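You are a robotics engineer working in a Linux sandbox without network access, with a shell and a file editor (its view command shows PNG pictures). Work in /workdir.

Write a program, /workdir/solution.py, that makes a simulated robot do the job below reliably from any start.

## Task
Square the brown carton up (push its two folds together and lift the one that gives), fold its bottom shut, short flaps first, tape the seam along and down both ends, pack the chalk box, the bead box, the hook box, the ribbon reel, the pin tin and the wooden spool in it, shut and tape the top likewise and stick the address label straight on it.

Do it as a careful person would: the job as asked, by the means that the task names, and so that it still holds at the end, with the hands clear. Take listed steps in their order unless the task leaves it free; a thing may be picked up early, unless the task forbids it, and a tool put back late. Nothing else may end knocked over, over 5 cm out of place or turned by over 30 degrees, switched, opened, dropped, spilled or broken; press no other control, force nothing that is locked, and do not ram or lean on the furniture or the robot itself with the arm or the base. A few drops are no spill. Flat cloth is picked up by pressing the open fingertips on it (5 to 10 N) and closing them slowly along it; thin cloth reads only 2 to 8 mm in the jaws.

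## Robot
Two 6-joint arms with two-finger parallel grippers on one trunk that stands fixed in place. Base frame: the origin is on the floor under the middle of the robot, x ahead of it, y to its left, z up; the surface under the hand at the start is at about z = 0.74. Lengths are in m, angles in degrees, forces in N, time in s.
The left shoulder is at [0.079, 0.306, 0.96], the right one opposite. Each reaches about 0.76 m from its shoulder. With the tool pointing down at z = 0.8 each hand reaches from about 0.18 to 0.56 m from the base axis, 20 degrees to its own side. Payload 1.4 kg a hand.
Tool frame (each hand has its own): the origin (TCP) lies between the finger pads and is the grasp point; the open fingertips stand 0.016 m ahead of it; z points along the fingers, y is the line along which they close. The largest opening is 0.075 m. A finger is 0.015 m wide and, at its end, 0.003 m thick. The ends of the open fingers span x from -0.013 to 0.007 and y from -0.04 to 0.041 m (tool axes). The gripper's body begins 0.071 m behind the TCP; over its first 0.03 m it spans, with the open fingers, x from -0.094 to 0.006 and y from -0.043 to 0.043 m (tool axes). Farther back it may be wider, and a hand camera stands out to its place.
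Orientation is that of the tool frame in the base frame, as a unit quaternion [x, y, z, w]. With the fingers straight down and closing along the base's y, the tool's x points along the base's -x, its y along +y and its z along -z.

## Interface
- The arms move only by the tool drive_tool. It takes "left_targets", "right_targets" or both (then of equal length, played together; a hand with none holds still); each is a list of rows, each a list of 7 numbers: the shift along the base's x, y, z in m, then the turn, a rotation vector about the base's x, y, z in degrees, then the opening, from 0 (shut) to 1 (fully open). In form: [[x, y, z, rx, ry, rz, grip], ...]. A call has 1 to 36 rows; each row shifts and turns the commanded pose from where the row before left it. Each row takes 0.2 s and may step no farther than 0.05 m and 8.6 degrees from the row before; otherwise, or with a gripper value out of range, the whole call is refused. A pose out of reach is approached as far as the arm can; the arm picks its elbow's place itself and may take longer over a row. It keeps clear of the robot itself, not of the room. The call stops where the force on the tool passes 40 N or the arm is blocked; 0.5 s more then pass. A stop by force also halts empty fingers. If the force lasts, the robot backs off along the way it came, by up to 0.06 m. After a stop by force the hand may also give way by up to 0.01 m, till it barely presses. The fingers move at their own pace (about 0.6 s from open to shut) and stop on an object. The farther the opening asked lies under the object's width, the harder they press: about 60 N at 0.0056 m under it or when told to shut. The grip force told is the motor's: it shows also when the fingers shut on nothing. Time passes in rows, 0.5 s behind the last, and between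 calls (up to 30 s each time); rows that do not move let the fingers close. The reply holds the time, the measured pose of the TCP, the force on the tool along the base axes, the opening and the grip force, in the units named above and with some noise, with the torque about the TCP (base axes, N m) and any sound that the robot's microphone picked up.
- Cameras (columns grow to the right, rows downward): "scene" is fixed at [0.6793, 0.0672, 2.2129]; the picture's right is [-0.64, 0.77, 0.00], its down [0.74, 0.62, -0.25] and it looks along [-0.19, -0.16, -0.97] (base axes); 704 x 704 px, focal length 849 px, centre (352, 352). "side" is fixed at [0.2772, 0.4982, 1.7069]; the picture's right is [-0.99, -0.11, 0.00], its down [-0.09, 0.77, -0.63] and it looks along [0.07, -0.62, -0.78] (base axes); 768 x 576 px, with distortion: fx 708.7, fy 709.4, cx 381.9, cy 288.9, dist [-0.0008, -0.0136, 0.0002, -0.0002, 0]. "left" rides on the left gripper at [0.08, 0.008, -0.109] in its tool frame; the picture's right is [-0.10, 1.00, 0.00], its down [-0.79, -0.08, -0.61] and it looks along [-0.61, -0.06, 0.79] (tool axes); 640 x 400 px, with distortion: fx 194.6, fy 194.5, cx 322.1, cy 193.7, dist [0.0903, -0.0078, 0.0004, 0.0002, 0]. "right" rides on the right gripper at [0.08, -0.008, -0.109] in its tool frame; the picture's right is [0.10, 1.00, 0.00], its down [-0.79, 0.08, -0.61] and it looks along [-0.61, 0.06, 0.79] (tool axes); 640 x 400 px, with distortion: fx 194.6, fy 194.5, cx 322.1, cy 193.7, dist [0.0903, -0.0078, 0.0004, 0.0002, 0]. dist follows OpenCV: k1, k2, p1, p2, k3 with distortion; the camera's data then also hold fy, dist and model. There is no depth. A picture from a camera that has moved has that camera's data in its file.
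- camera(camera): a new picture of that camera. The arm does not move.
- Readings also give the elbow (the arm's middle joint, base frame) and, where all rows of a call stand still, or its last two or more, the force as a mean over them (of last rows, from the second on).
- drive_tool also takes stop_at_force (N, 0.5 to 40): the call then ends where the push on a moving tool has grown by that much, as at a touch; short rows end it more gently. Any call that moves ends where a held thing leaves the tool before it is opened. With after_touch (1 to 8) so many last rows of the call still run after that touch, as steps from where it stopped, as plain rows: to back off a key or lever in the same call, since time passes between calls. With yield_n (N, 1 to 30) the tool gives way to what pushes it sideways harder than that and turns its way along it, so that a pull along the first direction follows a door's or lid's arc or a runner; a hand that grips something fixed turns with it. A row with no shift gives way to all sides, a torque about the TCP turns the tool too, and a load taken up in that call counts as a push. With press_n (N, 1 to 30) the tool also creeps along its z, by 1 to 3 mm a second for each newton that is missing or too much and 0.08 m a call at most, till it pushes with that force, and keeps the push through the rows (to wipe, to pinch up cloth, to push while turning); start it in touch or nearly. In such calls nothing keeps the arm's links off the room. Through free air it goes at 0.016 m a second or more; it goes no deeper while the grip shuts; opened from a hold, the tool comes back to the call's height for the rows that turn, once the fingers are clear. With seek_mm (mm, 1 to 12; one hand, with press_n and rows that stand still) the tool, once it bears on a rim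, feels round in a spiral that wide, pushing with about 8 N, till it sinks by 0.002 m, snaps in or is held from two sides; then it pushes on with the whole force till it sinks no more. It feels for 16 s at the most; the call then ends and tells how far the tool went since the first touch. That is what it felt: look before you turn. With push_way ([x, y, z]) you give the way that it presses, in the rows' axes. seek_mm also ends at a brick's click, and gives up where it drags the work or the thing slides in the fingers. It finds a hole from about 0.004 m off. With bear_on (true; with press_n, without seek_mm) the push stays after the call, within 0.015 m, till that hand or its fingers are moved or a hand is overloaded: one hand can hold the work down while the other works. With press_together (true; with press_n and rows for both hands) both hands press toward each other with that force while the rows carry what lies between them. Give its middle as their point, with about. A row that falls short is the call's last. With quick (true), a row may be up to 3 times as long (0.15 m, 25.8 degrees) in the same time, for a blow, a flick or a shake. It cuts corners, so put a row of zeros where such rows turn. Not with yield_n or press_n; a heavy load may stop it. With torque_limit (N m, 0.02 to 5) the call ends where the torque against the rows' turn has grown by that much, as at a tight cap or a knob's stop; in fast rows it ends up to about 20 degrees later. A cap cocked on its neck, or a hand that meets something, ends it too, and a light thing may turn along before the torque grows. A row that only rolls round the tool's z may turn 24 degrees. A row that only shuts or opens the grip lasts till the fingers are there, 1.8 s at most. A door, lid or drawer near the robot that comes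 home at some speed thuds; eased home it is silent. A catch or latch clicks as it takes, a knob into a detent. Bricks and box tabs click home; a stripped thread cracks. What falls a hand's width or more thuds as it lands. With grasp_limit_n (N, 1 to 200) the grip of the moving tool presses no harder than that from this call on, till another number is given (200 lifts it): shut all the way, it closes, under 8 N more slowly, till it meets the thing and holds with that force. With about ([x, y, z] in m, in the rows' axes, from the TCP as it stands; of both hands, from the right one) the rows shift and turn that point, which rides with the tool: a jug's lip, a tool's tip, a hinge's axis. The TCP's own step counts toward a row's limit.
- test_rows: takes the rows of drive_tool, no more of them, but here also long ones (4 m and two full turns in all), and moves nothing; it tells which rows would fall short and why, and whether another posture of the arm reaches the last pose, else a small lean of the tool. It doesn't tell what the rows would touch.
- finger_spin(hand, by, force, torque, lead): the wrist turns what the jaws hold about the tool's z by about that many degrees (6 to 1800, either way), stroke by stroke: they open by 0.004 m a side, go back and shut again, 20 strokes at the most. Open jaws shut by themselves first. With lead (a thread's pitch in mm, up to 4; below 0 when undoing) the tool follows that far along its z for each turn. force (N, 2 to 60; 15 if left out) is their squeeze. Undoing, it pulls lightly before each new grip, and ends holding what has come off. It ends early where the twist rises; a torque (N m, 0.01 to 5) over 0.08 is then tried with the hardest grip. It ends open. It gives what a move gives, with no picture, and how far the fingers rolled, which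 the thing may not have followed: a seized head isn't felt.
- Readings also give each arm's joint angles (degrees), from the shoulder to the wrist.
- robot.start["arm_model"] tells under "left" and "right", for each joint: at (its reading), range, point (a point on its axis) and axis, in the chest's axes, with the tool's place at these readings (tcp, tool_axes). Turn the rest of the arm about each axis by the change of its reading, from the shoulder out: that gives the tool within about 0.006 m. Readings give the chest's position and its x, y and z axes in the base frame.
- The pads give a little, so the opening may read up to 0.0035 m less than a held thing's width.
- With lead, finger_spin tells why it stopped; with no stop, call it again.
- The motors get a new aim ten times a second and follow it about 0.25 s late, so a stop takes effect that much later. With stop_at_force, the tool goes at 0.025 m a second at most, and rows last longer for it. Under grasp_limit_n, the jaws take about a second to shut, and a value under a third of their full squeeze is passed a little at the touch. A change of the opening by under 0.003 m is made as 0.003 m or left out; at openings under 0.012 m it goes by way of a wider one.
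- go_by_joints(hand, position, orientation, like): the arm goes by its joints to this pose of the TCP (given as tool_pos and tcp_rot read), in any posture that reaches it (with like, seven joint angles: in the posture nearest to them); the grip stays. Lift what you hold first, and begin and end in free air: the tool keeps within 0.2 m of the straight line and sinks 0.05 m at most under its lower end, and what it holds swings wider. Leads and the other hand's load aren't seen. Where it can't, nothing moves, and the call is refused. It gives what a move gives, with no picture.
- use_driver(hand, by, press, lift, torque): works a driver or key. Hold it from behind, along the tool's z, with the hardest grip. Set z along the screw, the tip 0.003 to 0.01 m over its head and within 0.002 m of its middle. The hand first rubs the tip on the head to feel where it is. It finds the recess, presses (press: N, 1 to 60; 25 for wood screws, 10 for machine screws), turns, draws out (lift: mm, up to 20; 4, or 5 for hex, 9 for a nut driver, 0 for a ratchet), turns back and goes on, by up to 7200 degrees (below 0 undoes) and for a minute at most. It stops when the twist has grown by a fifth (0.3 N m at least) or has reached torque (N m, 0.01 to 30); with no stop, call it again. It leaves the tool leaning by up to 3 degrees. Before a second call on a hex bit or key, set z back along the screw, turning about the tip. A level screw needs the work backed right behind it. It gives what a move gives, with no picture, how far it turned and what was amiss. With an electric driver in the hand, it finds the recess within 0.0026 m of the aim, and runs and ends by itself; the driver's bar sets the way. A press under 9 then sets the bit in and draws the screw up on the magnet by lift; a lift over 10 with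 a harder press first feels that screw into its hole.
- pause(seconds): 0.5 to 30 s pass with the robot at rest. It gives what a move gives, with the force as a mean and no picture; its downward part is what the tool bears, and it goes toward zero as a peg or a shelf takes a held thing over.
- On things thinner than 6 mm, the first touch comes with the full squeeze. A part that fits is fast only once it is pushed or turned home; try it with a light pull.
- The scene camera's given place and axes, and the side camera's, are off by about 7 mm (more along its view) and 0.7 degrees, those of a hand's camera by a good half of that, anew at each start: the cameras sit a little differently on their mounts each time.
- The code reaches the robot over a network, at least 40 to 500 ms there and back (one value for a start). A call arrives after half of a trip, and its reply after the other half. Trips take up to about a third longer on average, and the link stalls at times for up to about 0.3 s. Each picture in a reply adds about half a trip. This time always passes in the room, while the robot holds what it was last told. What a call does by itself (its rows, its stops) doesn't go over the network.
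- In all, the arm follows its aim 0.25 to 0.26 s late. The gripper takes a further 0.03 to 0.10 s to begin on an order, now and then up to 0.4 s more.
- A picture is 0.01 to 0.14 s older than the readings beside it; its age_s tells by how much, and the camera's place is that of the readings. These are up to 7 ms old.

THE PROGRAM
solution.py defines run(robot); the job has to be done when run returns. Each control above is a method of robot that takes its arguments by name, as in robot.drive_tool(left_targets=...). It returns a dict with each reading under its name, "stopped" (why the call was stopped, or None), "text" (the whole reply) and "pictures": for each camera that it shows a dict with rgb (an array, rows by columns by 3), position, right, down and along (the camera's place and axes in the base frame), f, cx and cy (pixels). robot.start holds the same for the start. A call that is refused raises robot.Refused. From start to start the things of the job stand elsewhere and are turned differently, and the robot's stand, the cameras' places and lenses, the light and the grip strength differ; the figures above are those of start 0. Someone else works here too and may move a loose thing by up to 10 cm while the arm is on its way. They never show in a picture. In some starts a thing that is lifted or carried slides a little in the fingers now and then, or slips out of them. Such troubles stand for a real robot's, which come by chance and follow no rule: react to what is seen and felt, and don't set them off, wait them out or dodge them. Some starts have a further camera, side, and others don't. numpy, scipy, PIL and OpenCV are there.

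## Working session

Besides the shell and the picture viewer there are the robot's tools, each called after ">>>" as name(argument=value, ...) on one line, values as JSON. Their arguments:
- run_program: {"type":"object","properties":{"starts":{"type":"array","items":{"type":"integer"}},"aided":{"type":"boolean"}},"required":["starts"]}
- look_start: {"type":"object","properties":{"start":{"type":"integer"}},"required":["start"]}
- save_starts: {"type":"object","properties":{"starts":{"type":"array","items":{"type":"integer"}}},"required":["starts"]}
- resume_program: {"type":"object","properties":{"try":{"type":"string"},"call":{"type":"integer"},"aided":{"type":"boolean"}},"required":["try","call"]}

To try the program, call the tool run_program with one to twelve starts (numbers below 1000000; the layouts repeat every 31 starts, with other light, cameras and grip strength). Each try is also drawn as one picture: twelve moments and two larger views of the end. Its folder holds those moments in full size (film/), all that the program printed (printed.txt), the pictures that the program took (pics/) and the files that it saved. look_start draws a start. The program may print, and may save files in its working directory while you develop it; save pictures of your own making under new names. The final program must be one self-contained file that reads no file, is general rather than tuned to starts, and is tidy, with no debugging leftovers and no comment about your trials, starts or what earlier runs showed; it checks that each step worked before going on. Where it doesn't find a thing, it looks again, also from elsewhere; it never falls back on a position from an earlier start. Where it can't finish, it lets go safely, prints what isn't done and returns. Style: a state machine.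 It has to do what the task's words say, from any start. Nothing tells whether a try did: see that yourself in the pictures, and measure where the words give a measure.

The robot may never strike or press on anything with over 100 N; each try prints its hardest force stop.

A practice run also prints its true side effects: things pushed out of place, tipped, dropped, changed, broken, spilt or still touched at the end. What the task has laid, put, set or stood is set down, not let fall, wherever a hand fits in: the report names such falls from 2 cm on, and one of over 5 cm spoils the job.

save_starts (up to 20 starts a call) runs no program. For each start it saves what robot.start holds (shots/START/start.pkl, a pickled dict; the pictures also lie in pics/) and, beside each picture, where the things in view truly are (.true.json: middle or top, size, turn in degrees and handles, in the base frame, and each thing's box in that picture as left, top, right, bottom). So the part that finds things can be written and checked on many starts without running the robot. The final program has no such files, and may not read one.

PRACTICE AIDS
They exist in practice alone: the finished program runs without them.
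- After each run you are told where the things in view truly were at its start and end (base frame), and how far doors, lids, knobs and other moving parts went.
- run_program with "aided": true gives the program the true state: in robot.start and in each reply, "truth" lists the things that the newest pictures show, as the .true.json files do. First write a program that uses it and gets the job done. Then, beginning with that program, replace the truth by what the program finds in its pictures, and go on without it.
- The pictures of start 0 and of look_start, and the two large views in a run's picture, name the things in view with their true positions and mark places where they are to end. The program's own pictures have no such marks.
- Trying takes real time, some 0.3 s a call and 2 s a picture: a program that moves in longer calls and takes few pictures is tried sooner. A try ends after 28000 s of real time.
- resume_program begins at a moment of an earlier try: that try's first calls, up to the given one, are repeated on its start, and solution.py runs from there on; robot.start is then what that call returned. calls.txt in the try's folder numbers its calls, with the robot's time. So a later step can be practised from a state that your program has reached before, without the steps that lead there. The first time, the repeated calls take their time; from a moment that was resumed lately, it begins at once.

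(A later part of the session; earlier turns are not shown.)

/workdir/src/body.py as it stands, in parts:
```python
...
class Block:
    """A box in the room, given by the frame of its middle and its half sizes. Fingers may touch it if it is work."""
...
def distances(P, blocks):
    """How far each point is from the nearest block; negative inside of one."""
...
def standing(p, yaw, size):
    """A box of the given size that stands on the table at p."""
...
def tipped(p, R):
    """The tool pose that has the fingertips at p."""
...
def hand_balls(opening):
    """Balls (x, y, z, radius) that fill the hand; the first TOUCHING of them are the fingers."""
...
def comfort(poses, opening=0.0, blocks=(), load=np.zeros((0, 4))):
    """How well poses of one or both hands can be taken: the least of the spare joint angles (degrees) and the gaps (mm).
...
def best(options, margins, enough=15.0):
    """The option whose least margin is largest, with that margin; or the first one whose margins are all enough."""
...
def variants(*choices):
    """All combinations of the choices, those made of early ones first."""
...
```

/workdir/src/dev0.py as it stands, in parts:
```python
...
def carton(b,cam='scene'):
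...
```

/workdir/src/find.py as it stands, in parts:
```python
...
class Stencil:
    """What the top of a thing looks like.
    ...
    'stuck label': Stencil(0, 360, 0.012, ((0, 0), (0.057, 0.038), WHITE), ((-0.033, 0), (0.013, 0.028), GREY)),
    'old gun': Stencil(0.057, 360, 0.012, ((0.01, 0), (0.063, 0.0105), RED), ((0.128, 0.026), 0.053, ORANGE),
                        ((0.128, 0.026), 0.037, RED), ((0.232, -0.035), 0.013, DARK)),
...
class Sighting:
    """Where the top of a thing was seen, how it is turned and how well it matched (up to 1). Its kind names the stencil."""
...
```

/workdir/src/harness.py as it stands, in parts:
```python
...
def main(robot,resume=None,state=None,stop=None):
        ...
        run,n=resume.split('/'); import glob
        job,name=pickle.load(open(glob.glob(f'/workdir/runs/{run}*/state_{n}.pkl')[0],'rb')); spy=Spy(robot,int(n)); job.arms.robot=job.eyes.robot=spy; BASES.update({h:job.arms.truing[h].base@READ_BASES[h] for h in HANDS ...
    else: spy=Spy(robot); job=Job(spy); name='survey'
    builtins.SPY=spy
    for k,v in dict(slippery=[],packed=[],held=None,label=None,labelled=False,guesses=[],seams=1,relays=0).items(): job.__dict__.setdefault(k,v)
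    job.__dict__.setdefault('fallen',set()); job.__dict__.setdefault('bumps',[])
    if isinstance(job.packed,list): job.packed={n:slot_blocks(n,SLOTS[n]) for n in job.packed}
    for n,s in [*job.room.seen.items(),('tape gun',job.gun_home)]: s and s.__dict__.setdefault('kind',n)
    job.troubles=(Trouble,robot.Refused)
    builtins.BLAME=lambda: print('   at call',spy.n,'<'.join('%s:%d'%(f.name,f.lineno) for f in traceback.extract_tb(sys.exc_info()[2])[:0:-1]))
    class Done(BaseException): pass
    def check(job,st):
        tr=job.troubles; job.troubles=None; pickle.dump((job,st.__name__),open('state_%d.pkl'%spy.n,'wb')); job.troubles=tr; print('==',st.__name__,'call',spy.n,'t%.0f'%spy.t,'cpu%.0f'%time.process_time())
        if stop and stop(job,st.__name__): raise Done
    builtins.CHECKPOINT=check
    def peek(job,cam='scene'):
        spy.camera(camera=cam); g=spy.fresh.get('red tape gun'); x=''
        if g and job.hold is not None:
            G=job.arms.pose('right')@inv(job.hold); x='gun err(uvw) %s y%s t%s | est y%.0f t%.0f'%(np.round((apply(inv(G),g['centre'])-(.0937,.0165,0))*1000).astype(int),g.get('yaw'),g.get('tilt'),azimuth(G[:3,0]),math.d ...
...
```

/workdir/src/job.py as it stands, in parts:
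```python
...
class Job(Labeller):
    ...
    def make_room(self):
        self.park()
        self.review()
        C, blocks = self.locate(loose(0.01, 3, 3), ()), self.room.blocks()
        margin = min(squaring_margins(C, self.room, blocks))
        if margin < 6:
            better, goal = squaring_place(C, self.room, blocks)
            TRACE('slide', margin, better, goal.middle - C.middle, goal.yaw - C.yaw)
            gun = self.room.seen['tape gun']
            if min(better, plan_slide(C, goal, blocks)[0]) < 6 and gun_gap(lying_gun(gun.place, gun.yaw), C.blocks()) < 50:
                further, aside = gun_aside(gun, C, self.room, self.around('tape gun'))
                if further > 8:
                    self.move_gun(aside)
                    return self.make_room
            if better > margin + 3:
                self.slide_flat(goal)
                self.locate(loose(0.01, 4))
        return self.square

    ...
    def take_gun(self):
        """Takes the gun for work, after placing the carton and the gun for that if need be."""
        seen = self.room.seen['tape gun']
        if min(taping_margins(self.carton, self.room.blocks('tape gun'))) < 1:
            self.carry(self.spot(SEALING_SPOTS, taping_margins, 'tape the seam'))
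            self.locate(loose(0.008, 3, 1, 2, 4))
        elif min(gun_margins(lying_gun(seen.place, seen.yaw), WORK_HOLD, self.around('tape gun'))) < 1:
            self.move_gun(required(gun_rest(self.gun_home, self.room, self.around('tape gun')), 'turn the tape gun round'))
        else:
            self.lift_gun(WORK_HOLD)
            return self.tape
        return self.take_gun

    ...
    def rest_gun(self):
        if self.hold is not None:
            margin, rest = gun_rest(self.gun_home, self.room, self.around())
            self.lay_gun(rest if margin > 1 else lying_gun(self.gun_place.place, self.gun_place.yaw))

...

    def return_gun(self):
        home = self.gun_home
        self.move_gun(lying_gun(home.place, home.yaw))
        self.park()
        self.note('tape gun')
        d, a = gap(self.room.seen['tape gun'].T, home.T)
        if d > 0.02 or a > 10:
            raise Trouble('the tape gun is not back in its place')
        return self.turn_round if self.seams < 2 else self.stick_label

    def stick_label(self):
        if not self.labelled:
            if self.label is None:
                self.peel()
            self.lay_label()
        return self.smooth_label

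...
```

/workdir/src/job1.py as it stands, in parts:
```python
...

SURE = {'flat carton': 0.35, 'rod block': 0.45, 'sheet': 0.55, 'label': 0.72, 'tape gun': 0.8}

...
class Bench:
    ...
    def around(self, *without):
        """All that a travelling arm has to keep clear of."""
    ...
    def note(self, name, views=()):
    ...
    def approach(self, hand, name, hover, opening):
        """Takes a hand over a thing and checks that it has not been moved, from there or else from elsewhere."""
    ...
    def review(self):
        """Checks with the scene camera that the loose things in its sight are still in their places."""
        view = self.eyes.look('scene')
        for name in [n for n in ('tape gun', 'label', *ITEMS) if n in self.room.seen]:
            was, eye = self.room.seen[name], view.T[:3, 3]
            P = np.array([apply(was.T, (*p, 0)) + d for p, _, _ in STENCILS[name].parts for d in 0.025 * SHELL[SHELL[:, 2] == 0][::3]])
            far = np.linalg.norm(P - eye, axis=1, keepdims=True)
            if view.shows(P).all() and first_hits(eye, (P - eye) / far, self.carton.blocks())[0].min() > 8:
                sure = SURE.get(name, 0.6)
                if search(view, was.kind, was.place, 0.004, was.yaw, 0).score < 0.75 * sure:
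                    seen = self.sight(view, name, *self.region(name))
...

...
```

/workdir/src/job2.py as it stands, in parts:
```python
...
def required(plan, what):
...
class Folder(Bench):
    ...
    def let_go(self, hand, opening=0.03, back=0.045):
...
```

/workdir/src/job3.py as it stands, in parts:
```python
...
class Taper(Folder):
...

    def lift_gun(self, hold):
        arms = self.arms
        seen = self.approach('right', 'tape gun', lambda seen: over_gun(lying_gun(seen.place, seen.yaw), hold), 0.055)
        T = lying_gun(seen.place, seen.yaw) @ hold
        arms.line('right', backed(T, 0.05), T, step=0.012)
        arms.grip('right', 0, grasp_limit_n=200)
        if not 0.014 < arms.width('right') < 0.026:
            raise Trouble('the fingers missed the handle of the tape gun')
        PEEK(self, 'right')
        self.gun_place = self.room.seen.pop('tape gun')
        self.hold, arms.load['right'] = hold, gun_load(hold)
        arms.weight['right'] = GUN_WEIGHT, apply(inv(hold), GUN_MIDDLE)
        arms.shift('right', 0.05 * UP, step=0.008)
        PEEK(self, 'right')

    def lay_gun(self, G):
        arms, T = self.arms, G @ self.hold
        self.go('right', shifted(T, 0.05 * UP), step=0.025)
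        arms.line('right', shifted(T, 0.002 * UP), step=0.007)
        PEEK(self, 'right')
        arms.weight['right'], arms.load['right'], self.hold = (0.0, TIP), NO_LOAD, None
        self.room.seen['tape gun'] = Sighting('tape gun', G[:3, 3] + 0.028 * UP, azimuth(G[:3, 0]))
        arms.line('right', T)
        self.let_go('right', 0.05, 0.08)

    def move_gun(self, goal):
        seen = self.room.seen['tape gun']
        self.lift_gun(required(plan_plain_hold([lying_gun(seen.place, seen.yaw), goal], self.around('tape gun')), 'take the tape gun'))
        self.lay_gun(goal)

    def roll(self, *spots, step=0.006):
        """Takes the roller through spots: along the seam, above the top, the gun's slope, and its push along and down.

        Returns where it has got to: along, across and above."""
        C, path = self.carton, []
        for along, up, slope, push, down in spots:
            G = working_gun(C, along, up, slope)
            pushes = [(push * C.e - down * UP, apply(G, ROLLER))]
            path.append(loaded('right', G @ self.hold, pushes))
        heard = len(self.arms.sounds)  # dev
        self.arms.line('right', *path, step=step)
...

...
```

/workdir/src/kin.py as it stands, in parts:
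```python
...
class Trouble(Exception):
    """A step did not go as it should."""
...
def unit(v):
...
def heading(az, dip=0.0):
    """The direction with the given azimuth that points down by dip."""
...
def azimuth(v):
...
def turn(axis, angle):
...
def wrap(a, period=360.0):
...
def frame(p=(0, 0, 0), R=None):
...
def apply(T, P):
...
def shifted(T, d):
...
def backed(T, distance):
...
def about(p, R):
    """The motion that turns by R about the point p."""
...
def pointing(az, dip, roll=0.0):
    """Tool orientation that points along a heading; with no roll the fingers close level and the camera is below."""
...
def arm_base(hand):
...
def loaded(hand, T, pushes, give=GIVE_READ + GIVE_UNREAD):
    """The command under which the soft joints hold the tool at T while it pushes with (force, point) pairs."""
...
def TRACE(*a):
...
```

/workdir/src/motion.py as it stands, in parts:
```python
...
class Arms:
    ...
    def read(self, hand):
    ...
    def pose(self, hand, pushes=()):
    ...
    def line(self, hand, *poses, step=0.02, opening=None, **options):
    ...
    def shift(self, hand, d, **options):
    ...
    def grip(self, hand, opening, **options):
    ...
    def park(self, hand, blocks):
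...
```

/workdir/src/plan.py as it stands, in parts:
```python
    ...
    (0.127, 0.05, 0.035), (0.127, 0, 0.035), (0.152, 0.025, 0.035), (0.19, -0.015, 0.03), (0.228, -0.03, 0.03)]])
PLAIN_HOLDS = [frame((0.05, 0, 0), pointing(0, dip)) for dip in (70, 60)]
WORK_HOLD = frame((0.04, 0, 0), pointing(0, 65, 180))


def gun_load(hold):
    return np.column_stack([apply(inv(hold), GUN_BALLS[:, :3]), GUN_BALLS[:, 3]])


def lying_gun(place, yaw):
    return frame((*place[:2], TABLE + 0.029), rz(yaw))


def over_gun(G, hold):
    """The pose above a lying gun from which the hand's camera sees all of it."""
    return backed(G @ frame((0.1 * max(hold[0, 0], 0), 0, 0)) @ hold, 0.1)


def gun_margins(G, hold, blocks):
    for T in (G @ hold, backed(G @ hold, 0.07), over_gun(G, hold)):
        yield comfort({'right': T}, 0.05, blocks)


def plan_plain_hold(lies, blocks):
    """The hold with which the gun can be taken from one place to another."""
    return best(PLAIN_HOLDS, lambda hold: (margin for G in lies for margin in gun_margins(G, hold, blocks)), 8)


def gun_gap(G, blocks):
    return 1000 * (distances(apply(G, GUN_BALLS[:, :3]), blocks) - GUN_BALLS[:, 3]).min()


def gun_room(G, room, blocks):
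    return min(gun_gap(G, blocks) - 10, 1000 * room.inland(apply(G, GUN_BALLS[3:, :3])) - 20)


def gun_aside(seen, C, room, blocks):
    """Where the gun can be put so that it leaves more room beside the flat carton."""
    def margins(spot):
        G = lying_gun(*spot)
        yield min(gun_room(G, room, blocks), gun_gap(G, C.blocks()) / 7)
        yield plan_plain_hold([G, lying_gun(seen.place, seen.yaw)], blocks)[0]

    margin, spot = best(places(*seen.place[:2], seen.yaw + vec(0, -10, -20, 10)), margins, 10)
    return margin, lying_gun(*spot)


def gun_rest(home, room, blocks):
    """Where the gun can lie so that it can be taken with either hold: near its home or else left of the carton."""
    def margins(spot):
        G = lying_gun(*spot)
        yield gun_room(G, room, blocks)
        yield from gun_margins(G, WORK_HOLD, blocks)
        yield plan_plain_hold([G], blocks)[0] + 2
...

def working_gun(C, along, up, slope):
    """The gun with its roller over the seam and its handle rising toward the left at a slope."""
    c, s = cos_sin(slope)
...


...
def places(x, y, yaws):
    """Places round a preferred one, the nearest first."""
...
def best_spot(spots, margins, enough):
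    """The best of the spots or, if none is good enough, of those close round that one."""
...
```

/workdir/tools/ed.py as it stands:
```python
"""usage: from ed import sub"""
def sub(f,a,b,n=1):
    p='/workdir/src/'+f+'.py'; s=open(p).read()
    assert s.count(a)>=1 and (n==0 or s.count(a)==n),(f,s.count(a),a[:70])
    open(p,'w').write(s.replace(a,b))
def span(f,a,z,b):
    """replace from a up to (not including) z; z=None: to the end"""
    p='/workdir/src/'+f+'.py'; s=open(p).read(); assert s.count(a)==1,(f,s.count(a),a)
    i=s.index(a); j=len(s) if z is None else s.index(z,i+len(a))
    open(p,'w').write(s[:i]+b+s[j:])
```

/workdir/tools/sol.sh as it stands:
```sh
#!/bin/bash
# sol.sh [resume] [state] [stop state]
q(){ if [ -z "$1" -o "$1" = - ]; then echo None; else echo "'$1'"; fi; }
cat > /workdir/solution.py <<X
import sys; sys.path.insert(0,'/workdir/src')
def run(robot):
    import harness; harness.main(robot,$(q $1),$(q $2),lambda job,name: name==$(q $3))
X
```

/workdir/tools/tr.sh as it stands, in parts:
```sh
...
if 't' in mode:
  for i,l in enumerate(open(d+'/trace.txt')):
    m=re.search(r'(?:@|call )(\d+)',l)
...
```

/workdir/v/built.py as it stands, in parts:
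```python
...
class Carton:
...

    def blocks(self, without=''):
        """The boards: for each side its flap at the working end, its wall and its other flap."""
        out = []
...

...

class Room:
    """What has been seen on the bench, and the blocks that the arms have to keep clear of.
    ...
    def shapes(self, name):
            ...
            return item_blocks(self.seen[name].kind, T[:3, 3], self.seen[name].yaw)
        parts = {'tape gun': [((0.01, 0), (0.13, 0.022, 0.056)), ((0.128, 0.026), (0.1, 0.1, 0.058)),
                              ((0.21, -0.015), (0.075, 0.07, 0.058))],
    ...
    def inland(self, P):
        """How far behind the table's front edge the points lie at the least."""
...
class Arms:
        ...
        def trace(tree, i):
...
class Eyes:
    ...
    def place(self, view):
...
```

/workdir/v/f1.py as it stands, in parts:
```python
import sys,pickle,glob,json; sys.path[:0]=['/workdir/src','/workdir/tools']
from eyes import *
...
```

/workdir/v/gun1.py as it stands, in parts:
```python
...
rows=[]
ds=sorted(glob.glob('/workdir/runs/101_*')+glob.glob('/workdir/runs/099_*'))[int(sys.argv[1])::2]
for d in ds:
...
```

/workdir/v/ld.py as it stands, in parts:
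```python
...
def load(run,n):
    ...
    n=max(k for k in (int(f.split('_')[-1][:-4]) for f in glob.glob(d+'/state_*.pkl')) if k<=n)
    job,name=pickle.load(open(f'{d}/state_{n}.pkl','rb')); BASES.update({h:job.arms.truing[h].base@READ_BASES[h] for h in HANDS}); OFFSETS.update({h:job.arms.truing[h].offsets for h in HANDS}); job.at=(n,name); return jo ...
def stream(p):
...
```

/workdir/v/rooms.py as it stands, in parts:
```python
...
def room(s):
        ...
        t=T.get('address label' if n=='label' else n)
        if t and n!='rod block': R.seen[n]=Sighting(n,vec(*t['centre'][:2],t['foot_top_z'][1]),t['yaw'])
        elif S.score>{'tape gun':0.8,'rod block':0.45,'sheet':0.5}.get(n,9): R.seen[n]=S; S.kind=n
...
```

```bash
cd /workdir; cat > v/e1.py <<'E'
import sys; sys.path.insert(0,'/workdir/tools')
from ed import *
span('find',"    'old gun': Stencil(0.057","    'rod block'","")
sub('room','''class Room:''','''def gun_at(place, yaw, kind='tape gun'):
    return Sighting(kind, vec(*place[:2], TABLE + GUN_LIES[kind][2]), yaw)


def lying_gun(seen):
    roll, pitch, _ = GUN_LIES[seen.kind]
    return seen.T @ frame(R=ry(-pitch) @ rx(roll))


def gun_blocks(G):
    return [Block(G @ frame((u, v, 0)), (*half, 0.029)) for u, v, *half in
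            ((0.01, 0, 0.065, 0.011), (0.128, 0.026, 0.05, 0.05), (0.21, -0.015, 0.0375, 0.035))]


class Room:''')
span('room',"        parts = {'tape gun'","    def blocks(self",'''        if name == 'tape gun':
            return gun_blocks(lying_gun(self.seen[name]))
        feeder = ((0.027, (0.12, 0.118, 0.075)), (-0.03, (0.076, 0.054, 0.075)))
        return [standing(apply(T, (0, y, 0)), self.seen[name].yaw, size) for y, size in feeder]

''')
sub('plan',"PLAIN_HOLDS = [frame((0.05, 0, 0), pointing(0, dip)) for dip in (70, 60)]\n","")
span('plan','def lying_gun','def working_gun','''def over_gun(G, hold):
    """The pose above a lying gun from which the hand's camera sees all of it."""
    return backed(G @ frame((0.1 * max(hold[0, 0], 0), 0, 0)) @ hold, 0.1 + 0.05 * max(G[2, 1], 0))


def gun_margins(seen, hold, blocks):
    G = lying_gun(seen)
    for T in (G @ hold, backed(G @ hold, 0.07), over_gun(G, hold)):
        yield comfort({'right': T}, 0.05, blocks)


@functools.cache
def plain_holds(kind):
    """The holds from above on the handle of a gun that lies in a given way."""
    holds = [frame((u, 0, 0), rx(-GUN_LIES[kind][0]) @ pointing(0, dip, flip))
             for u in (0.05, 0.035) for flip, dip in variants((0, 180), (70, 60, 85, 100, 115, 130))]
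    balls = hand_balls(0.04)
    return [hold for hold in holds if (distances(apply(hold, balls[:, :3]), gun_blocks(np.eye(4))[1:]) - balls[:, 3]).min() > 0.002]


def plan_plain_hold(lies, blocks):
    """The hold with which the gun can be taken from one place to another."""
    return best(plain_holds(lies[0].kind), lambda hold: (margin for seen in lies for margin in gun_margins(seen, hold, blocks)), 8)


def gun_gap(seen, blocks):
    return 1000 * (distances(apply(lying_gun(seen), GUN_BALLS[:, :3]), blocks) - GUN_BALLS[:, 3]).min()


def gun_room(seen, room, blocks):
    return min(gun_gap(seen, blocks) - 10, 1000 * room.inland(apply(lying_gun(seen), GUN_BALLS[3:, :3])) - 20)


def gun_aside(seen, C, room, blocks):
    """Where the gun can be put so that it leaves more room beside the flat carton."""
    def margins(spot):
        yield min(gun_room(spot, room, blocks), gun_gap(spot, C.blocks()) / 7)
        yield plan_plain_hold([spot, seen], blocks)[0]

    return best((gun_at(*spot) for spot in places(*seen.place[:2], seen.yaw + vec(0, -10, -20, 10))), margins, 10)


def gun_rest(home, room, blocks):
    """Where the gun can lie so that it can be taken for work: near its home or else left of the carton."""
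    def margins(spot):
        rest = gun_at(*spot)
        yield gun_room(rest, room, blocks)
        yield from gun_margins(rest, WORK_HOLD, blocks)
        yield plan_plain_hold([rest, home], room.blocks('tape gun'))[0] + 2

    margin, spot = best_spot(places(home.place[0] - 0.02, home.place[1] + 0.02, (30, 38, 46, 54, 62, 70)), margins, 10)
    if margin < 6:
        margin, spot = best([spot] + places(0.42, 0.02, (-30, -38, -22, -46, -54)), margins)
    return margin, gun_at(*spot)


def landing(spot, hold, edge=0.0, short=0.0):
    """The hand that sets the gun on an edge, short of resting at a spot by an angle, and the hand once it has come to rest."""
    T = lying_gun(spot) @ hold
    foot = vec(*spot.place[:2], TABLE) + edge * heading(spot.yaw + 90)
    leaning = about(foot, turn(heading(spot.yaw), -math.copysign(short, edge))) @ T
    return leaning, frame(T[:3, 3] + 0.00015 * short * UP, leaning[:3, :3])


def plan_righting(seen, goal, room, blocks):
    """A step on the way to the goal for a gun that cannot be taken straight there: a hold, a spot and how it lands."""
    kind, edge, shorts = RIGHTING[seen.kind]
    takes = [(min(gun_margins(seen, hold, blocks)), hold) for hold in plain_holds(seen.kind)]
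    options = [(*take, short) for short in shorts for take in takes if take[0] > 0]

    def plan_landing(spot):
        def margins(option):
            taking_margin, hold, short = option
            leaning, resting = landing(spot, hold, edge, short)
            yield taking_margin + 3
            for T in (resting, backed(resting, 0.07), shifted(leaning, 0.05 * UP)):
                yield comfort({'right': T}, 0.045, blocks)

        return best(options, margins, 8)

    def spot_margins(spot):
        yield min(gun_room(s, room, blocks) for s in (spot, gun_at(spot.place + 0.4 * edge * heading(spot.yaw + 90), spot.yaw, kind)))
        yield max(plan_plain_hold([spot] + [goal] * (kind == goal.kind), blocks)[0], 2)
        yield plan_landing(spot)[0]

    yaws = sorted(range(-165, 181, 15), key=lambda yaw: abs(wrap(yaw - seen.yaw, 360)))
    grid = sorted(itertools.product(np.arange(0.28, 0.66, 0.035), np.arange(-0.65, 0.2, 0.035)), key=lambda p: math.dist(p, seen.place[:2]))
    margin, spot = best((gun_at(p, yaw, kind) for p in grid for yaw in yaws), spot_margins, 6)
    if margin < 0:
        return margin, None
    _, hold, short = plan_landing(spot)[1]
    return margin, (hold, spot, edge, short)


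''')
sub('plan','''WORK_HOLD = frame((0.04, 0, 0), pointing(0, 65, 180))
''','''WORK_HOLD = frame((0.04, 0, 0), pointing(0, 65, 180))
# How the gun is put down from each lie: its next lie, how far to its left the edge is that it lands on, and how much it may still lean.
RIGHTING = {'tape gun': ('tape gun', 0, [0]), 'tape gun on its roll': ('tape gun', 0.078, [28, 42]),
            'tape gun on its roller': ('tape gun', -0.049, [28, 42]), 'tape gun upside down': ('tape gun on its roll', 0.025, [8, 15])}
''')
span('job3','    def lift_gun','    def roll(','''    def lift_gun(self, hold):
        arms, width = self.arms, np.abs(hold[:3, 1]) @ GUN_PARTS[0][1].half * 2
        T = lying_gun(self.approach('right', 'tape gun', lambda seen: over_gun(lying_gun(seen), hold), width + 0.034)) @ hold
        arms.line('right', backed(T, 0.05), T, step=0.012)
        arms.grip('right', 0, grasp_limit_n=200)
        if abs(arms.width('right') - width) > 0.006:
            raise Trouble('the fingers missed the handle of the tape gun')
        PEEK(self, 'right')
        self.gun_place = self.room.seen.pop('tape gun')
        self.hold, arms.load['right'] = hold, gun_load(hold)
        arms.weight['right'] = GUN_WEIGHT, apply(inv(hold), GUN_MIDDLE)
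        arms.shift('right', 0.05 * UP, step=0.008)
        PEEK(self, 'right')

    def lay_gun(self, spot, *lean):
        arms, (leaning, resting) = self.arms, landing(spot, self.hold, *lean)
        self.go('right', shifted(leaning, 0.05 * UP), step=0.025)
        arms.line('right', shifted(leaning, 0.002 * UP), step=0.007)
        PEEK(self, 'right')
        arms.weight['right'], arms.load['right'], self.hold = (0.0, TIP), NO_LOAD, None
        self.room.seen['tape gun'] = spot
        arms.line('right', leaning)
        if spot.kind != self.gun_place.kind:
            arms.line('right', resting, step=0.004, opening=arms.width('right') + 0.01)
        self.let_go('right', 0.046, 0.08)

    def move_gun(self, goal):
        """Takes the gun to the goal or, if it lies too awkwardly for that, puts it down a little handier."""
        seen, blocks = self.room.seen['tape gun'], self.around('tape gun')
        margin, hold = plan_plain_hold([seen, goal], blocks)
        if margin > 0.5:
            self.lift_gun(hold)
            return self.lay_gun(goal)
        hold, *landed = required(plan_righting(seen, goal, self.room, blocks), 'take the tape gun')
        TRACE('righting', seen.kind, landed[0].place, landed[0].yaw, landed[1:])
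        self.lift_gun(hold)
        self.lay_gun(*landed)
        self.park()
        self.note('tape gun')

''')
sub('job',"gun_gap(lying_gun(gun.place, gun.yaw), C.blocks())","gun_gap(gun, C.blocks())")
sub('job',"gun_margins(lying_gun(seen.place, seen.yaw), WORK_HOLD","gun_margins(seen, WORK_HOLD")
sub('job',"""            self.lay_gun(rest if margin > 1 else lying_gun(self.gun_place.place, self.gun_place.yaw))""",
"""            self.lay_gun(rest if min(margin, *gun_margins(rest, self.hold, self.around())) > 1 else self.gun_place)""")
span('job','    def return_gun','    def stick_label','''    def return_gun(self):
        self.park()
        self.note('tape gun')
        d, a = gap(*[lying_gun(seen) @ frame(GUN_MIDDLE) for seen in (self.room.seen['tape gun'], self.gun_home)])
        if d < 0.02 and a < 12:
            return self.turn_round if self.seams < 2 else self.stick_label
        self.move_gun(self.gun_home)
        return self.return_gun

''')
sub('job1',"'tape gun': 0.8}","'tape gun': 0.7}")
sub('job1',"""            P = np.array([apply(was.T, (*p, 0)) + d for p, _, _ in STENCILS[name].parts for d in 0.025 * SHELL[SHELL[:, 2] == 0][::3]])
""","""            P = np.array([vec(*b.T[:2, 3], was.place[2]) + d for b in self.room.shapes(name) for d in 0.025 * SHELL[SHELL[:, 2] == 0][::3]])
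""")
sub('harness',"    job.troubles=(Trouble,robot.Refused)\n","""    job.troubles=(Trouble,robot.Refused)
    for s in (job.room.seen.get('tape gun'),job.gun_home,job.gun_place): s and s.__dict__.update(place=gun_at(s.place,s.yaw,s.kind).place,T=gun_at(s.place,s.yaw,s.kind).T)
""")
E
python3 v/e1.py; cat v/rooms.py | cut -c1-220; sed -i 's/; job.at=(n,name); return job/; job.at=(n,name)\n    for s in (job.room.seen.get("tape gun"),job.gun_home,job.gun_place): s and s.__dict__.update(place=gun_at(s.place,s.yaw,s.kind).place,T=gun_at(s.place,s.yaw,s.kind).T)\n    return job/' v/ld.py
cat > v/t1.py <<'E'
from ld import *
for k in GUN_LIES: print(k,[(h[0,3].item(),round(math.degrees(math.acos(h[0,2]))),int(h[0,0]>0)) for h in plain_holds(k)])
for run,n,S in (('101/45',824,gun_at((0.478,-0.455),46,'tape gun on its roll')),('099/5',254,gun_at((0.478,-0.615),106,'tape gun upside down'))):
    j=load(run,n); j.hold=None; blocks=j.around('tape gun'); m,goal=gun_rest(j.gun_home,j.room,blocks); print(run,m,goal.place,goal.yaw)
    for i in range(4):
        m,h=plan_plain_hold([S,goal],blocks)
        if m>0.5: print('  direct',m); break
        t=time.time(); m,o=plan_righting(S,goal,j.room,blocks); print('  ',m,o and (o[1].kind,o[1].place,o[1].yaw,o[2:]),time.time()-t,max(min(gun_margins(S,h,blocks)) for h in plain_holds(S.kind)))
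        if not o: break
        S=o[1]
E
cd v; python3 t1.py
```

```text
import sys,pickle,time; sys.path.insert(0,'/workdir/src'); sys.path.insert(0,'/workdir/v')
from room import *
from lay import things
from c1 import flat
np.set_printoptions(precision=3,suppress=True,linewidth=200)
OUT=pickle.load(open('/workdir/v/d5.pkl','rb'))
def room(s):
    R=Room(); T=things(s)
    for n,S in OUT[s].items():
        t=T.get('address label' if n=='label' else n)
        if t and n!='rod block': R.seen[n]=Sighting(n,vec(*t['centre'][:2],t['foot_top_z'][1]),t['yaw'])
        elif S.score>{'tape gun':0.8,'rod block':0.45,'sheet':0.5}.get(n,9): R.seen[n]=S; S.kind=n
    R.anchor()
    if 'tape gun' not in R.seen: G=R.bench@R.LANDMARKS['tape gun']; R.seen['tape gun']=Sighting('tape gun',G[:3,3]+0.057*UP,azimuth(G[:3,0]))
    return R
if __name__=='__main__':
    for s in range(31): R=room(s); print(s,R.bench[:2,3],round(azimuth(R.bench[:3,0])),len(R.seen),end=' | ')
    T=frame((0.4,-0.2,0.9),pointing(10,60)); B=R.blocks(); t=time.time()
    for i in range(1000): comfort({'right':T},0,B)
    print(time.time()-t,len(B),pointing(20,50,30)-axes(heading(20,50),heading(110))@rz(30))
tape gun [(0.05, 70, 0), (0.05, 60, 0), (0.05, 70, 1), (0.05, 85, 0), (0.05, 60, 1), (0.05, 85, 1), (0.05, 100, 1), (0.05, 115, 1), (0.035, 70, 0), (0.035, 60, 0), (0.035, 70, 1), (0.035, 85, 0), (0.035, 60, 1), (0.035, 100, 0), (0.035, 85, 1), (0.035, 100, 1), (0.035, 115, 1)]
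tape gun on its roll [(0.05, 70, 0), (0.05, 60, 0), (0.05, 70, 1), (0.05, 85, 0), (0.05, 60, 1), (0.05, 85, 1), (0.05, 100, 1), (0.035, 70, 0), (0.035, 60, 0), (0.035, 70, 1), (0.035, 85, 0), (0.035, 60, 1), (0.035, 100, 0), (0.035, 85, 1), (0.035, 100, 1)]
tape gun on its roller [(0.05, 60, 0), (0.05, 70, 1), (0.05, 60, 1), (0.05, 85, 1), (0.05, 100, 1), (0.035, 60, 0), (0.035, 70, 1), (0.035, 60, 1), (0.035, 85, 1), (0.035, 100, 1)]
tape gun upside down [(0.05, 70, 0), (0.05, 60, 0), (0.05, 70, 1), (0.05, 85, 0), (0.05, 60, 1), (0.05, 85, 1), (0.05, 100, 1), (0.05, 115, 1), (0.035, 70, 0), (0.035, 60, 0), (0.035, 70, 1), (0.035, 85, 0), (0.035, 60, 1), (0.035, 100, 0), (0.035, 85, 1), (0.035, 100, 1), (0.035, 115, 1)]
101/45 12.884859040006262 [ 0.361 -0.52   0.769] 38
   6.4804625693341364 ('tape gun', array([ 0.49 , -0.44 ,  0.769]), -45, (0.078, 28)) 0.052763938903808594 42.25731931122283
  direct 39.10809421805962
099/5 10.548250781097238 [ 0.357 -0.568  0.769] 30
   6.87906233272507 ('tape gun on its roll', array([ 0.49 , -0.44 ,  0.771]), -150, (0.025, 15)) 1.1389446258544922 33.560975155198456
   8.161042484412363 ('tape gun', array([ 0.49 , -0.44 ,  0.769]), -135, (0.078, 28)) 0.017864465713500977 7.565070728333197
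  direct 8.161042484412363
```

```bash
cd /workdir; sed -i "s/^    return R$/    g=R.seen['tape gun']; R.seen['tape gun']=gun_at(g.place,g.yaw)\n    return R/" v/rooms.py; cat > v/gun4.py <<'E'
from ld import *
import re,collections
rng=np.random.default_rng(int(sys.argv[1])); res=collections.Counter(); ts=[]
for d in sorted(glob.glob('/workdir/runs/101_*')+glob.glob('/workdir/runs/099_*'))[int(sys.argv[1])%2::2]:
    ns=re.findall(r'== take_gun call (\d+)',open(d+'/trace.txt').read())
    if not ns: continue
    run=d.split('/')[-1].replace('_start','/'); j=load(run,int(ns[0])); blocks=j.around('tape gun'); m,goal=gun_rest(j.gun_home,j.room,blocks)
    for kind in list(GUN_LIES)*2:
        while True:
            yaw=rng.uniform(-180,180); c=vec(rng.uniform(.33,.6),rng.uniform(-.62,-.3),0); S=gun_at(c-0.11*heading(yaw),yaw,kind)
            if gun_gap(S,blocks)>0: break
        S0=S; out='loop'
        for i in range(5):
            m,h=plan_plain_hold([S,goal],blocks)
            if m>0.5: out='ok%d'%i; break
            t=time.time(); m,o=plan_righting(S,goal,j.room,blocks); ts.append(time.time()-t)
            if m<0.5: tk=max(min(gun_margins(S,h,blocks)) for h in plain_holds(S.kind)); out='notake' if tk<0 else 'noput%d'%i; print(run,S.kind,S.place[:2],round(S.yaw),out,round(tk)); break
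            S=o[1]
        res[kind[8:],out]+=1
print(sorted(res.items()),np.percentile(ts,[50,90,100]))
E
cd v; export OMP_NUM_THREADS=1; python3 gun4.py 0 > /tmp/a & python3 gun4.py 1; wait; cat /tmp/a
```

```text
099/10 tape gun on its roll [ 0.519 -0.519] 162 notake -83
099/10 tape gun on its roll [ 0.252 -0.432] 6 notake -30
099/10 tape gun upside down [ 0.637 -0.553] 130 notake -9
099/25 tape gun on its roll [ 0.478 -0.491] 167 noput0 3
099/25 tape gun on its roller [ 0.531 -0.499] 142 noput0 11
099/25 tape gun on its roll [0.49 0.05] -135 notake -120
099/25 tape gun on its roll [ 0.506 -0.54 ] 179 notake -61
099/3 tape gun on its roll [ 0.546 -0.55 ] 167 notake -120
099/3 tape gun [ 0.63  -0.272] -108 notake -120
099/8 tape gun on its roll [ 0.46  -0.355] -40 notake -15
099/8 tape gun on its roller [ 0.516 -0.433] -76 notake -23
099/8 tape gun upside down [ 0.688 -0.397] -153 notake -32
099/8 tape gun on its roller [ 0.651 -0.436] 163 notake -120
101/32 tape gun on its roller [ 0.429 -0.698] 54 notake -120
101/32 tape gun on its roll [ 0.465 -0.364] -102 notake -11
101/32 tape gun on its roller [ 0.498 -0.686] 138 notake -120
101/37 tape gun on its roller [ 0.335 -0.435] 0 notake -25
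101/37 tape gun on its roll [ 0.609 -0.469] 161 notake -120
101/43 tape gun on its roll [ 0.563 -0.58 ] 149 notake -120
101/43 tape gun on its roller [ 0.511 -0.402] -117 notake -3
[(('', 'notake'), 1), (('', 'ok0'), 11), (('', 'ok1'), 2), ((' on its roll', 'noput0'), 1), ((' on its roll', 'notake'), 8), ((' on its roll', 'ok1'), 5), ((' on its roller', 'noput0'), 1), ((' on its roller', 'notake'), 6), ((' on its roller', 'ok1'), 6), ((' on its roller', 'ok2'), 1), ((' upside down', 'notake'), 3), ((' upside down', 'ok2'), 11)] [ 0.782 25.219 27.296]
099/1 tape gun on its roller [ 0.651 -0.663] 157 notake -120
099/1 tape gun on its roller [ 0.624 -0.425] 173 notake -120
099/13 tape gun on its roll [ 0.476 -0.491] 140 notake -32
099/13 tape gun on its roll [ 0.536 -0.471] 165 notake -87
099/13 tape gun on its roller [ 0.467 -0.381] 160 notake -15
099/27 tape gun on its roll [ 0.525 -0.565] 178 notake -120
099/27 tape gun upside down [ 0.47  -0.663] 61 notake -120
101/31 tape gun on its roll [ 0.23  -0.431] 21 notake -33
101/31 tape gun on its roller [ 0.495 -0.387] -153 notake -11
101/42 tape gun on its roll [ 0.445 -0.379] -12 notake -5
101/42 tape gun on its roller [ 0.297 -0.253] -37 notake -9
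101/42 tape gun on its roll [ 0.629 -0.302] -110 notake -120
101/45 tape gun on its roller [ 0.577 -0.509] -153 notake -120
[(('', 'ok0'), 10), (('', 'ok1'), 4), ((' on its roll', 'notake'), 6), ((' on its roll', 'ok1'), 8), ((' on its roller', 'notake'), 6), ((' on its roller', 'ok1'), 8), ((' upside down', 'notake'), 1), ((' upside down', 'ok2'), 13)] [ 0.159 24.505 26.461]
```

```bash
cd /workdir; cat > v/e1.py <<'E'
import sys; sys.path.insert(0,'/workdir/tools')
from ed import *
span('plan','def over_gun','@functools.cache','''def over_gun(seen, hold, blocks):
    """A pose above a lying gun, if possible one from which the hand's camera sees all of it, and its margin."""
    G = lying_gun(seen)
    T = backed(G @ frame((0.1 * max(hold[0, 0], 0), 0, 0)) @ hold, 0.1 + 0.05 * max(G[2, 1], 0))
    margin = comfort({'right': T}, 0.05, blocks)
    return (margin, T) if margin > 1.5 else (1.5, backed(G @ hold, 0.055))


def gun_margins(seen, hold, blocks):
    for back in (0, 0.055):
        yield comfort({'right': backed(lying_gun(seen) @ hold, back)}, 0.05, blocks)
    yield over_gun(seen, hold, blocks)[0]


''')
sub('plan',"for u in (0.05, 0.035) for flip, dip in variants((0, 180), (70, 60, 85, 100, 115, 130))]","for u in (0.05, 0.035, 0.015) for flip, dip in variants((0, 180), (70, 60, 85, 100, 47, 113, 125))]")
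sub('plan',"yield taking_margin + 3","yield taking_margin + 5")
sub('plan',"backed(resting, 0.07)","backed(resting, 0.06)")
sub('job3',"""        T = lying_gun(self.approach('right', 'tape gun', lambda seen: over_gun(lying_gun(seen), hold), width + 0.034)) @ hold
""","""        T = lying_gun(self.approach('right', 'tape gun', lambda seen: over_gun(seen, hold, self.around('tape gun'))[1], width + 0.034)) @ hold
""")
sub('job3',"self.let_go('right', 0.046, 0.08)","self.let_go('right', 0.046, 0.06)")
E
python3 v/e1.py; cd v; export OMP_NUM_THREADS=1; python3 gun4.py 0 > /tmp/a & python3 gun4.py 1; wait; cat /tmp/a
```

```text
099/10 tape gun on its roll [ 0.252 -0.432] 6 notake -30
099/25 tape gun on its roller [ 0.531 -0.499] 142 noput0 11
099/25 tape gun on its roll [0.49 0.05] -135 notake -120
099/25 tape gun on its roll [ 0.506 -0.54 ] 179 notake -40
099/3 tape gun on its roll [ 0.546 -0.55 ] 167 notake -120
099/3 tape gun [ 0.63  -0.272] -108 notake -120
099/8 tape gun on its roll [ 0.46  -0.355] -40 notake -12
099/8 tape gun on its roller [ 0.516 -0.433] -76 notake -4
099/8 tape gun upside down [ 0.688 -0.397] -153 notake -51
099/8 tape gun on its roller [ 0.651 -0.436] 163 notake -120
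101/32 tape gun on its roller [ 0.429 -0.698] 54 notake -120
101/32 tape gun on its roll [ 0.465 -0.364] -102 notake -2
101/32 tape gun on its roller [ 0.498 -0.686] 138 notake -120
101/37 tape gun [ 0.64  -0.537] 167 notake -81
101/37 tape gun on its roll [ 0.609 -0.469] 161 notake -120
101/43 tape gun on its roll [ 0.563 -0.58 ] 149 notake -120
101/43 tape gun on its roller [ 0.511 -0.402] -117 notake -3
[(('', 'notake'), 2), (('', 'ok0'), 11), (('', 'ok1'), 1), ((' on its roll', 'notake'), 7), ((' on its roll', 'ok1'), 7), ((' on its roller', 'noput0'), 1), ((' on its roller', 'notake'), 5), ((' on its roller', 'ok1'), 8), ((' upside down', 'notake'), 2), ((' upside down', 'ok2'), 12)] [ 0.338 33.072 35.817]
099/1 tape gun on its roller [ 0.651 -0.663] 157 notake -120
099/1 tape gun on its roller [ 0.624 -0.425] 173 notake -120
099/13 tape gun on its roller [ 0.467 -0.381] 160 notake -5
101/31 tape gun on its roll [ 0.23  -0.431] 21 notake -20
101/31 tape gun on its roller [ 0.495 -0.387] -153 notake -11
101/42 tape gun on its roll [ 0.629 -0.302] -110 notake -120
101/45 tape gun on its roller [ 0.577 -0.509] -153 notake -120
[(('', 'ok0'), 13), (('', 'ok1'), 1), ((' on its roll', 'notake'), 2), ((' on its roll', 'ok1'), 12), ((' on its roller', 'notake'), 5), ((' on its roller', 'ok1'), 9), ((' upside down', 'ok2'), 14)] [ 0.046 30.994 38.598]
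```

```bash
cd /workdir; sed -i 's/47, 113, 125/47, 115, 127/' src/plan.py; tools/sol.sh 099_start5/254 - turn_round; ls runs | tail -3
```

```text
101_start43
101_start45
101_start46
```

>>> resume_program(try="099_start5", call=254, aided=true)

```text
start 5: the program ran to its end; ended at 773 s after 91 calls; force stops 0; side effects: none; picture: runs/102_start5/film.png
truly, at the start (base frame, m): brown carton middle [0.447, -0.19, 0.742], turned -91.0 degrees; chalk box middle [0.33, 0.073, 0.752], turned 42.0 degrees; brown carton inside top [0.402, -0.189, 0.818], turned -91.0 degrees; bead box middle [0.535, 0.138, 0.757], turned -88.0 degrees; hook box middle [0.371, -0.019, 0.75], turned -128.0 degrees; ribbon reel middle [0.392, 0.196, 0.754], turned 91.0 degrees; pin tin middle [0.503, -0.002, 0.753], turned -73.0 degrees; wooden spool middle [0.616, -0.055, 0.76], turned 162.0 degrees; address label middle [0.657, 0.072, 0.815], turned -93.0 degrees; cone holder middle [0.379, 0.443, 0.757], turned -93.0 degrees; cone holder middle [0.375, 0.383, 0.757], turned -93.0 degrees; cone holder middle [0.372, 0.323, 0.757], turned -93.0 degrees; felt pad middle [0.383, 0.519, 0.744], turned -93.0 degrees; cone holder middle [0.369, 0.263, 0.757], turned -93.0 degrees; brown carton left bottom flap middle [0.362, -0.153, 0.748], turned to 0.0 degrees (shut 90.0, open 0.0); brown carton front bottom flap middle [0.358, -0.188, 0.742], turned to 0.0 degrees (shut 90.0, open 0.0)
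truly, at the end (base frame, m): brown carton middle [0.413, -0.267, 0.866], turned -52.0 degrees; chalk box middle [0.33, 0.073, 0.752], turned 42.0 degrees; brown carton inside top [0.473, -0.22, 0.911], turned -52.0 degrees; bead box middle [0.535, 0.138, 0.757], turned -88.0 degrees; hook box middle [0.369, -0.013, 0.75], turned -134.0 degrees; ribbon reel middle [0.392, 0.196, 0.754], turned 91.0 degrees; pin tin middle [0.503, -0.002, 0.753], turned -73.0 degrees; wooden spool middle [0.404, 0.037, 0.76], turned -148.0 degrees; address label middle [0.657, 0.072, 0.815], turned -93.0 degrees; brown carton front bottom flap middle [0.433, -0.251, 0.945], turned to 42.8 degrees (shut 90.0, open 0.0); cone holder middle [0.375, 0.383, 0.757], turned -93.0 degrees; cone holder middle [0.379, 0.443, 0.757], turned -93.0 degrees; brown carton left bottom flap middle [0.428, -0.165, 0.914], turned to 89.5 degrees (shut 90.0, open 0.0); cone holder middle [0.372, 0.323, 0.757], turned -93.0 degrees; brown carton back bottom flap middle [0.517, -0.193, 0.945], turned to 43.1 degrees (shut 90.0, open 0.0); spool rod middle [0.462, 0.263, 0.794], turned -93.0 degrees
truly, parts that move: brown carton left bottom flap turns from 90 (shut) to 0 (open) degrees: 0 at the start, -0.7 to 166.8 on the way, 89.5 at the end; brown carton front bottom flap turns from 90 (shut) to 0 (open) degrees: 0 at the start, -3.2 to 83.5 on the way, 42.8 at the end; brown carton left wall turns from 90 (shut) to 0 (open) degrees: 2 at the start, 2 to 92.4 on the way, 87.4 at the end; brown carton left top flap turns from 90 (shut) to 0 (open) degrees: 0 at the start, 0 to 0.2 on the way, 0.2 at the end; brown carton front top flap turns from 90 (shut) to 0 (open) degrees: 0 at the start, 0 to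 1.5 on the way, 1.4 at the end; brown carton back bottom flap turns from 90 (shut) to 0 (open) degrees: 0 at the start, -2.3 to 84.1 on the way, 43.1 at the end; brown carton back wall turns from 90 (shut) to 0 (open) degrees: 178 at the start, 87.6 to 178 on the way, 92.6 at the end; brown carton right bottom flap turns from 90 (shut) to 0 (open) degrees: -0 at the start, -0.7 to 166.4 on the way, 90.6 at the end
@255 tape: stopped in row 36 (right hand): the held thing left the tool; the commanded pose is now the measure
@278 take_gun: there is no room to take the tape gun
@288 take_gun: there is no room to take the tape gun
@298 take_gun: there is no room to take the tape gun
@308 take_gun: there is no room to take the tape gun
@318 take_gun: there is no room to take the tape gun
@328 take_gun: there is no room to take the tape gun
@338 take_gun: there is no room to take the tape gun
@342 Not done: shutting and taping the bottom, packing the chalk box, packing the bead box, packing the hook b
END call 345 t773 cpu253 mem232 [0.413,
```

```bash
cd /workdir; tools/tr.sh 102/5 254 279 tl | grep -v "fit@" | cut -c1-150; cat > v/t1.py <<'E'
from ld import *
from why import why
j=load('102/5',278); S=j.room.seen['tape gun']; print(j.at,S.kind,S.place,S.yaw,S.score); blocks=j.around('tape gun')
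print([(round(min(gun_margins(S,h,blocks))),h[0,3].item(),round(math.degrees(math.acos(h[0,2]))),int(h[0,0]>0)) for h in plain_holds(S.kind)])
E
cd v; python3 t1.py
```

```text
== tape call 254 t0 cpu1
Trouble in tape: stopped in row 36 (right hand): the held thing left the tool; the commanded pose is now the measured one
255 go:42<tape_seam:80 R36 [0.6045 -0.4038 1.0498] F[-1.4 -0.5 -0.8] w0.0000 heard: thud stopped in row 36 (right hand): the held thing left the tool
   at call 255 run:168<travel:226<go:42<tape_seam:80<tape:154
256 free_hands:250<regroup:271 L4 [0.3247 0.4188 1.0815] F[-0.9 -0.2 -1.4] w0.0276
257 free_hands:250<regroup:271 R4 [0.6082 -0.404 1.0565] F[1.2 -0.4 -0.2] w0.0000
258 park:35<free_hands:260 R11 [0.3055 -0.2795 1.1907] F[0.4 -1.3 1.7] w0.0000
259 locate:171<regroup:275 L18 [0.3838 -0.0545 1.0504] F[-1.7 1.0 1.0] w0.0276
260 locate:171<regroup:275 R9 [0.3364 -0.2678 1.07] F[0.4 -0.1 0.8] w0.0000
  see@264 tape gun on its roll scene 0.38 None None
  see@264 tape gun on its roller scene 0.36 None None
  see@264 tape gun upside down scene 0.47 None None
  see@265 pin tin scene 0.54 [1 0] 0
== take_gun call 265 t414 cpu10
    goal [ 0.475 -0.22   0.866] -52.0
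    carry {'left': (10, 55, -90), 'right': (70, 55, -90)}
266 go_both:47<clamp_ends:149 L21 [0.3649 -0.0215 0.9254] F[-0.6 1.0 0.7] w0.0000
267 go_both:47<clamp_ends:149 R18 [0.4935 -0.2626 0.9063] F[-1.8 0.1 0.6] w0.0000
271 clamp_ends:151<carry:158 L10 [0.3728 -0.04 0.925] F[-3.8 6.4 1.0] w0.0000 R10 [0.4854 -0.248 0.9049] F[2.2 -5.5 -0.9] w0.0000
272 carry:159<take_gun:143 L21 [0.3914 -0.1361 0.9303] F[-6.5 7.4 0.6] w0.0000 R21 [0.5429 -0.3192 0.9093] F[2.0 -5.1 -1.2] w0.0000
273 carry:161<take_gun:143 L8 [0.3801 -0.1217 0.9349] F[2.1 -2.3 -0.1] w0.0000 R8 [0.5545 -0.3356 0.9171] F[-5.2 1.4 -1.0] w0.0000
274 locate:171<take_gun:144 L21 [0.3778 -0.0542 1.0471] F[-0.2 -0.2 -0.3] w0.0000
275 locate:171<take_gun:144 R18 [0.3264 -0.2688 1.0718] F[0.9 -0.4 0.9] w0.0000
== take_gun call 278 t452 cpu11
Trouble in take_gun: there is no room to take the tape gun
   at call 278 required:12<move_gun:45<take_gun:146
279 free_hands:250<regroup:271 L4 [0.379 -0.0529 1.0458] F[-0.2 -0.1 1.1] w0.0000
(278, 'take_gun') tape gun [ 0.699 -0.516  0.769] 90.55229579765816 0.9361871480941772
[(-120, 0.05, 70, 0), (-120, 0.05, 60, 0), (-120, 0.05, 70, 1), (-120, 0.05, 85, 0), (-120, 0.05, 60, 1), (-120, 0.05, 85, 1), (-120, 0.05, 47, 0), (-120, 0.05, 100, 1), (-120, 0.05, 47, 1), (-120, 0.05, 115, 1), (-120, 0.035, 70, 0), (-120, 0.035, 60, 0), (-120, 0.035, 70, 1), (-120, 0.035, 85, 0), (-120, 0.035, 60, 1), (-120, 0.035, 100, 0), (-120, 0.035, 85, 1), (-120, 0.035, 47, 0), (-120, 0.035, 100, 1), (-120, 0.035, 47, 1), (-120, 0.035, 115, 1), (-120, 0.015, 70, 0), (-120, 0.015, 60, 0), (-120, 0.015, 70, 1), (-120, 0.015, 85, 0), (-120, 0.015, 60, 1), (-120, 0.015, 100, 0), (-120, 0.015, 85, 1), (-120, 0.015, 47, 0), (-120, 0.015, 100, 1), (-120, 0.015, 47, 1), (-120, 0.015, 115, 1)]
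```

```bash
cd /workdir; cat > solution.py <<'E'
import sys; sys.path.insert(0,'/workdir/src')
def run(robot):
    import harness; harness.main(robot,'102_start5/278',f)
from job import *
def f(self):
    arms=self.arms; self.park(); seen=self.room.seen['tape gun']; blocks=self.around('tape gun')
    for force in (5,10):
        seen=self.room.seen['tape gun']
        c=apply(lying_gun(seen),(0.128,0.026,0.025)); way=unit((arm_base('right')-c)*(1,1,0)); way=heading(azimuth(way)+25); p=c+0.03*way
        m,R=best([pointing(azimuth(-way)+a,d,r) for a,d,r in variants((-25,-10,-40),(45,35,28,20),(0,90,-90))],lambda R:(comfort({'right':tipped(p+d,R)},0,blocks) for d in (0*UP,0.04*UP,0.05*way)),8)
        print('Done',m,p,R[:,2])
        self.go('right',tipped(p+0.04*UP,R),0)
        arms.line('right',tipped(p,R),*[loaded('right',tipped(p+s*way,R),[(-force*UP+k*way,p+s*way)]) for s,k in ((0,0),(0.02,3),(0.05,3))],step=0.006)
        print('Done',arms.tip('right')-p,arms.force('right')); PEEK(self,'right')
        arms.line('right',shifted(arms.pose('right'),0.04*UP))
        self.park(); self.note('tape gun'); s=self.room.seen['tape gun']
        print('Done',apply(lying_gun(s),(0.128,0.026,0.025))-c,s.yaw)
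E
```

```text
(no output)
```

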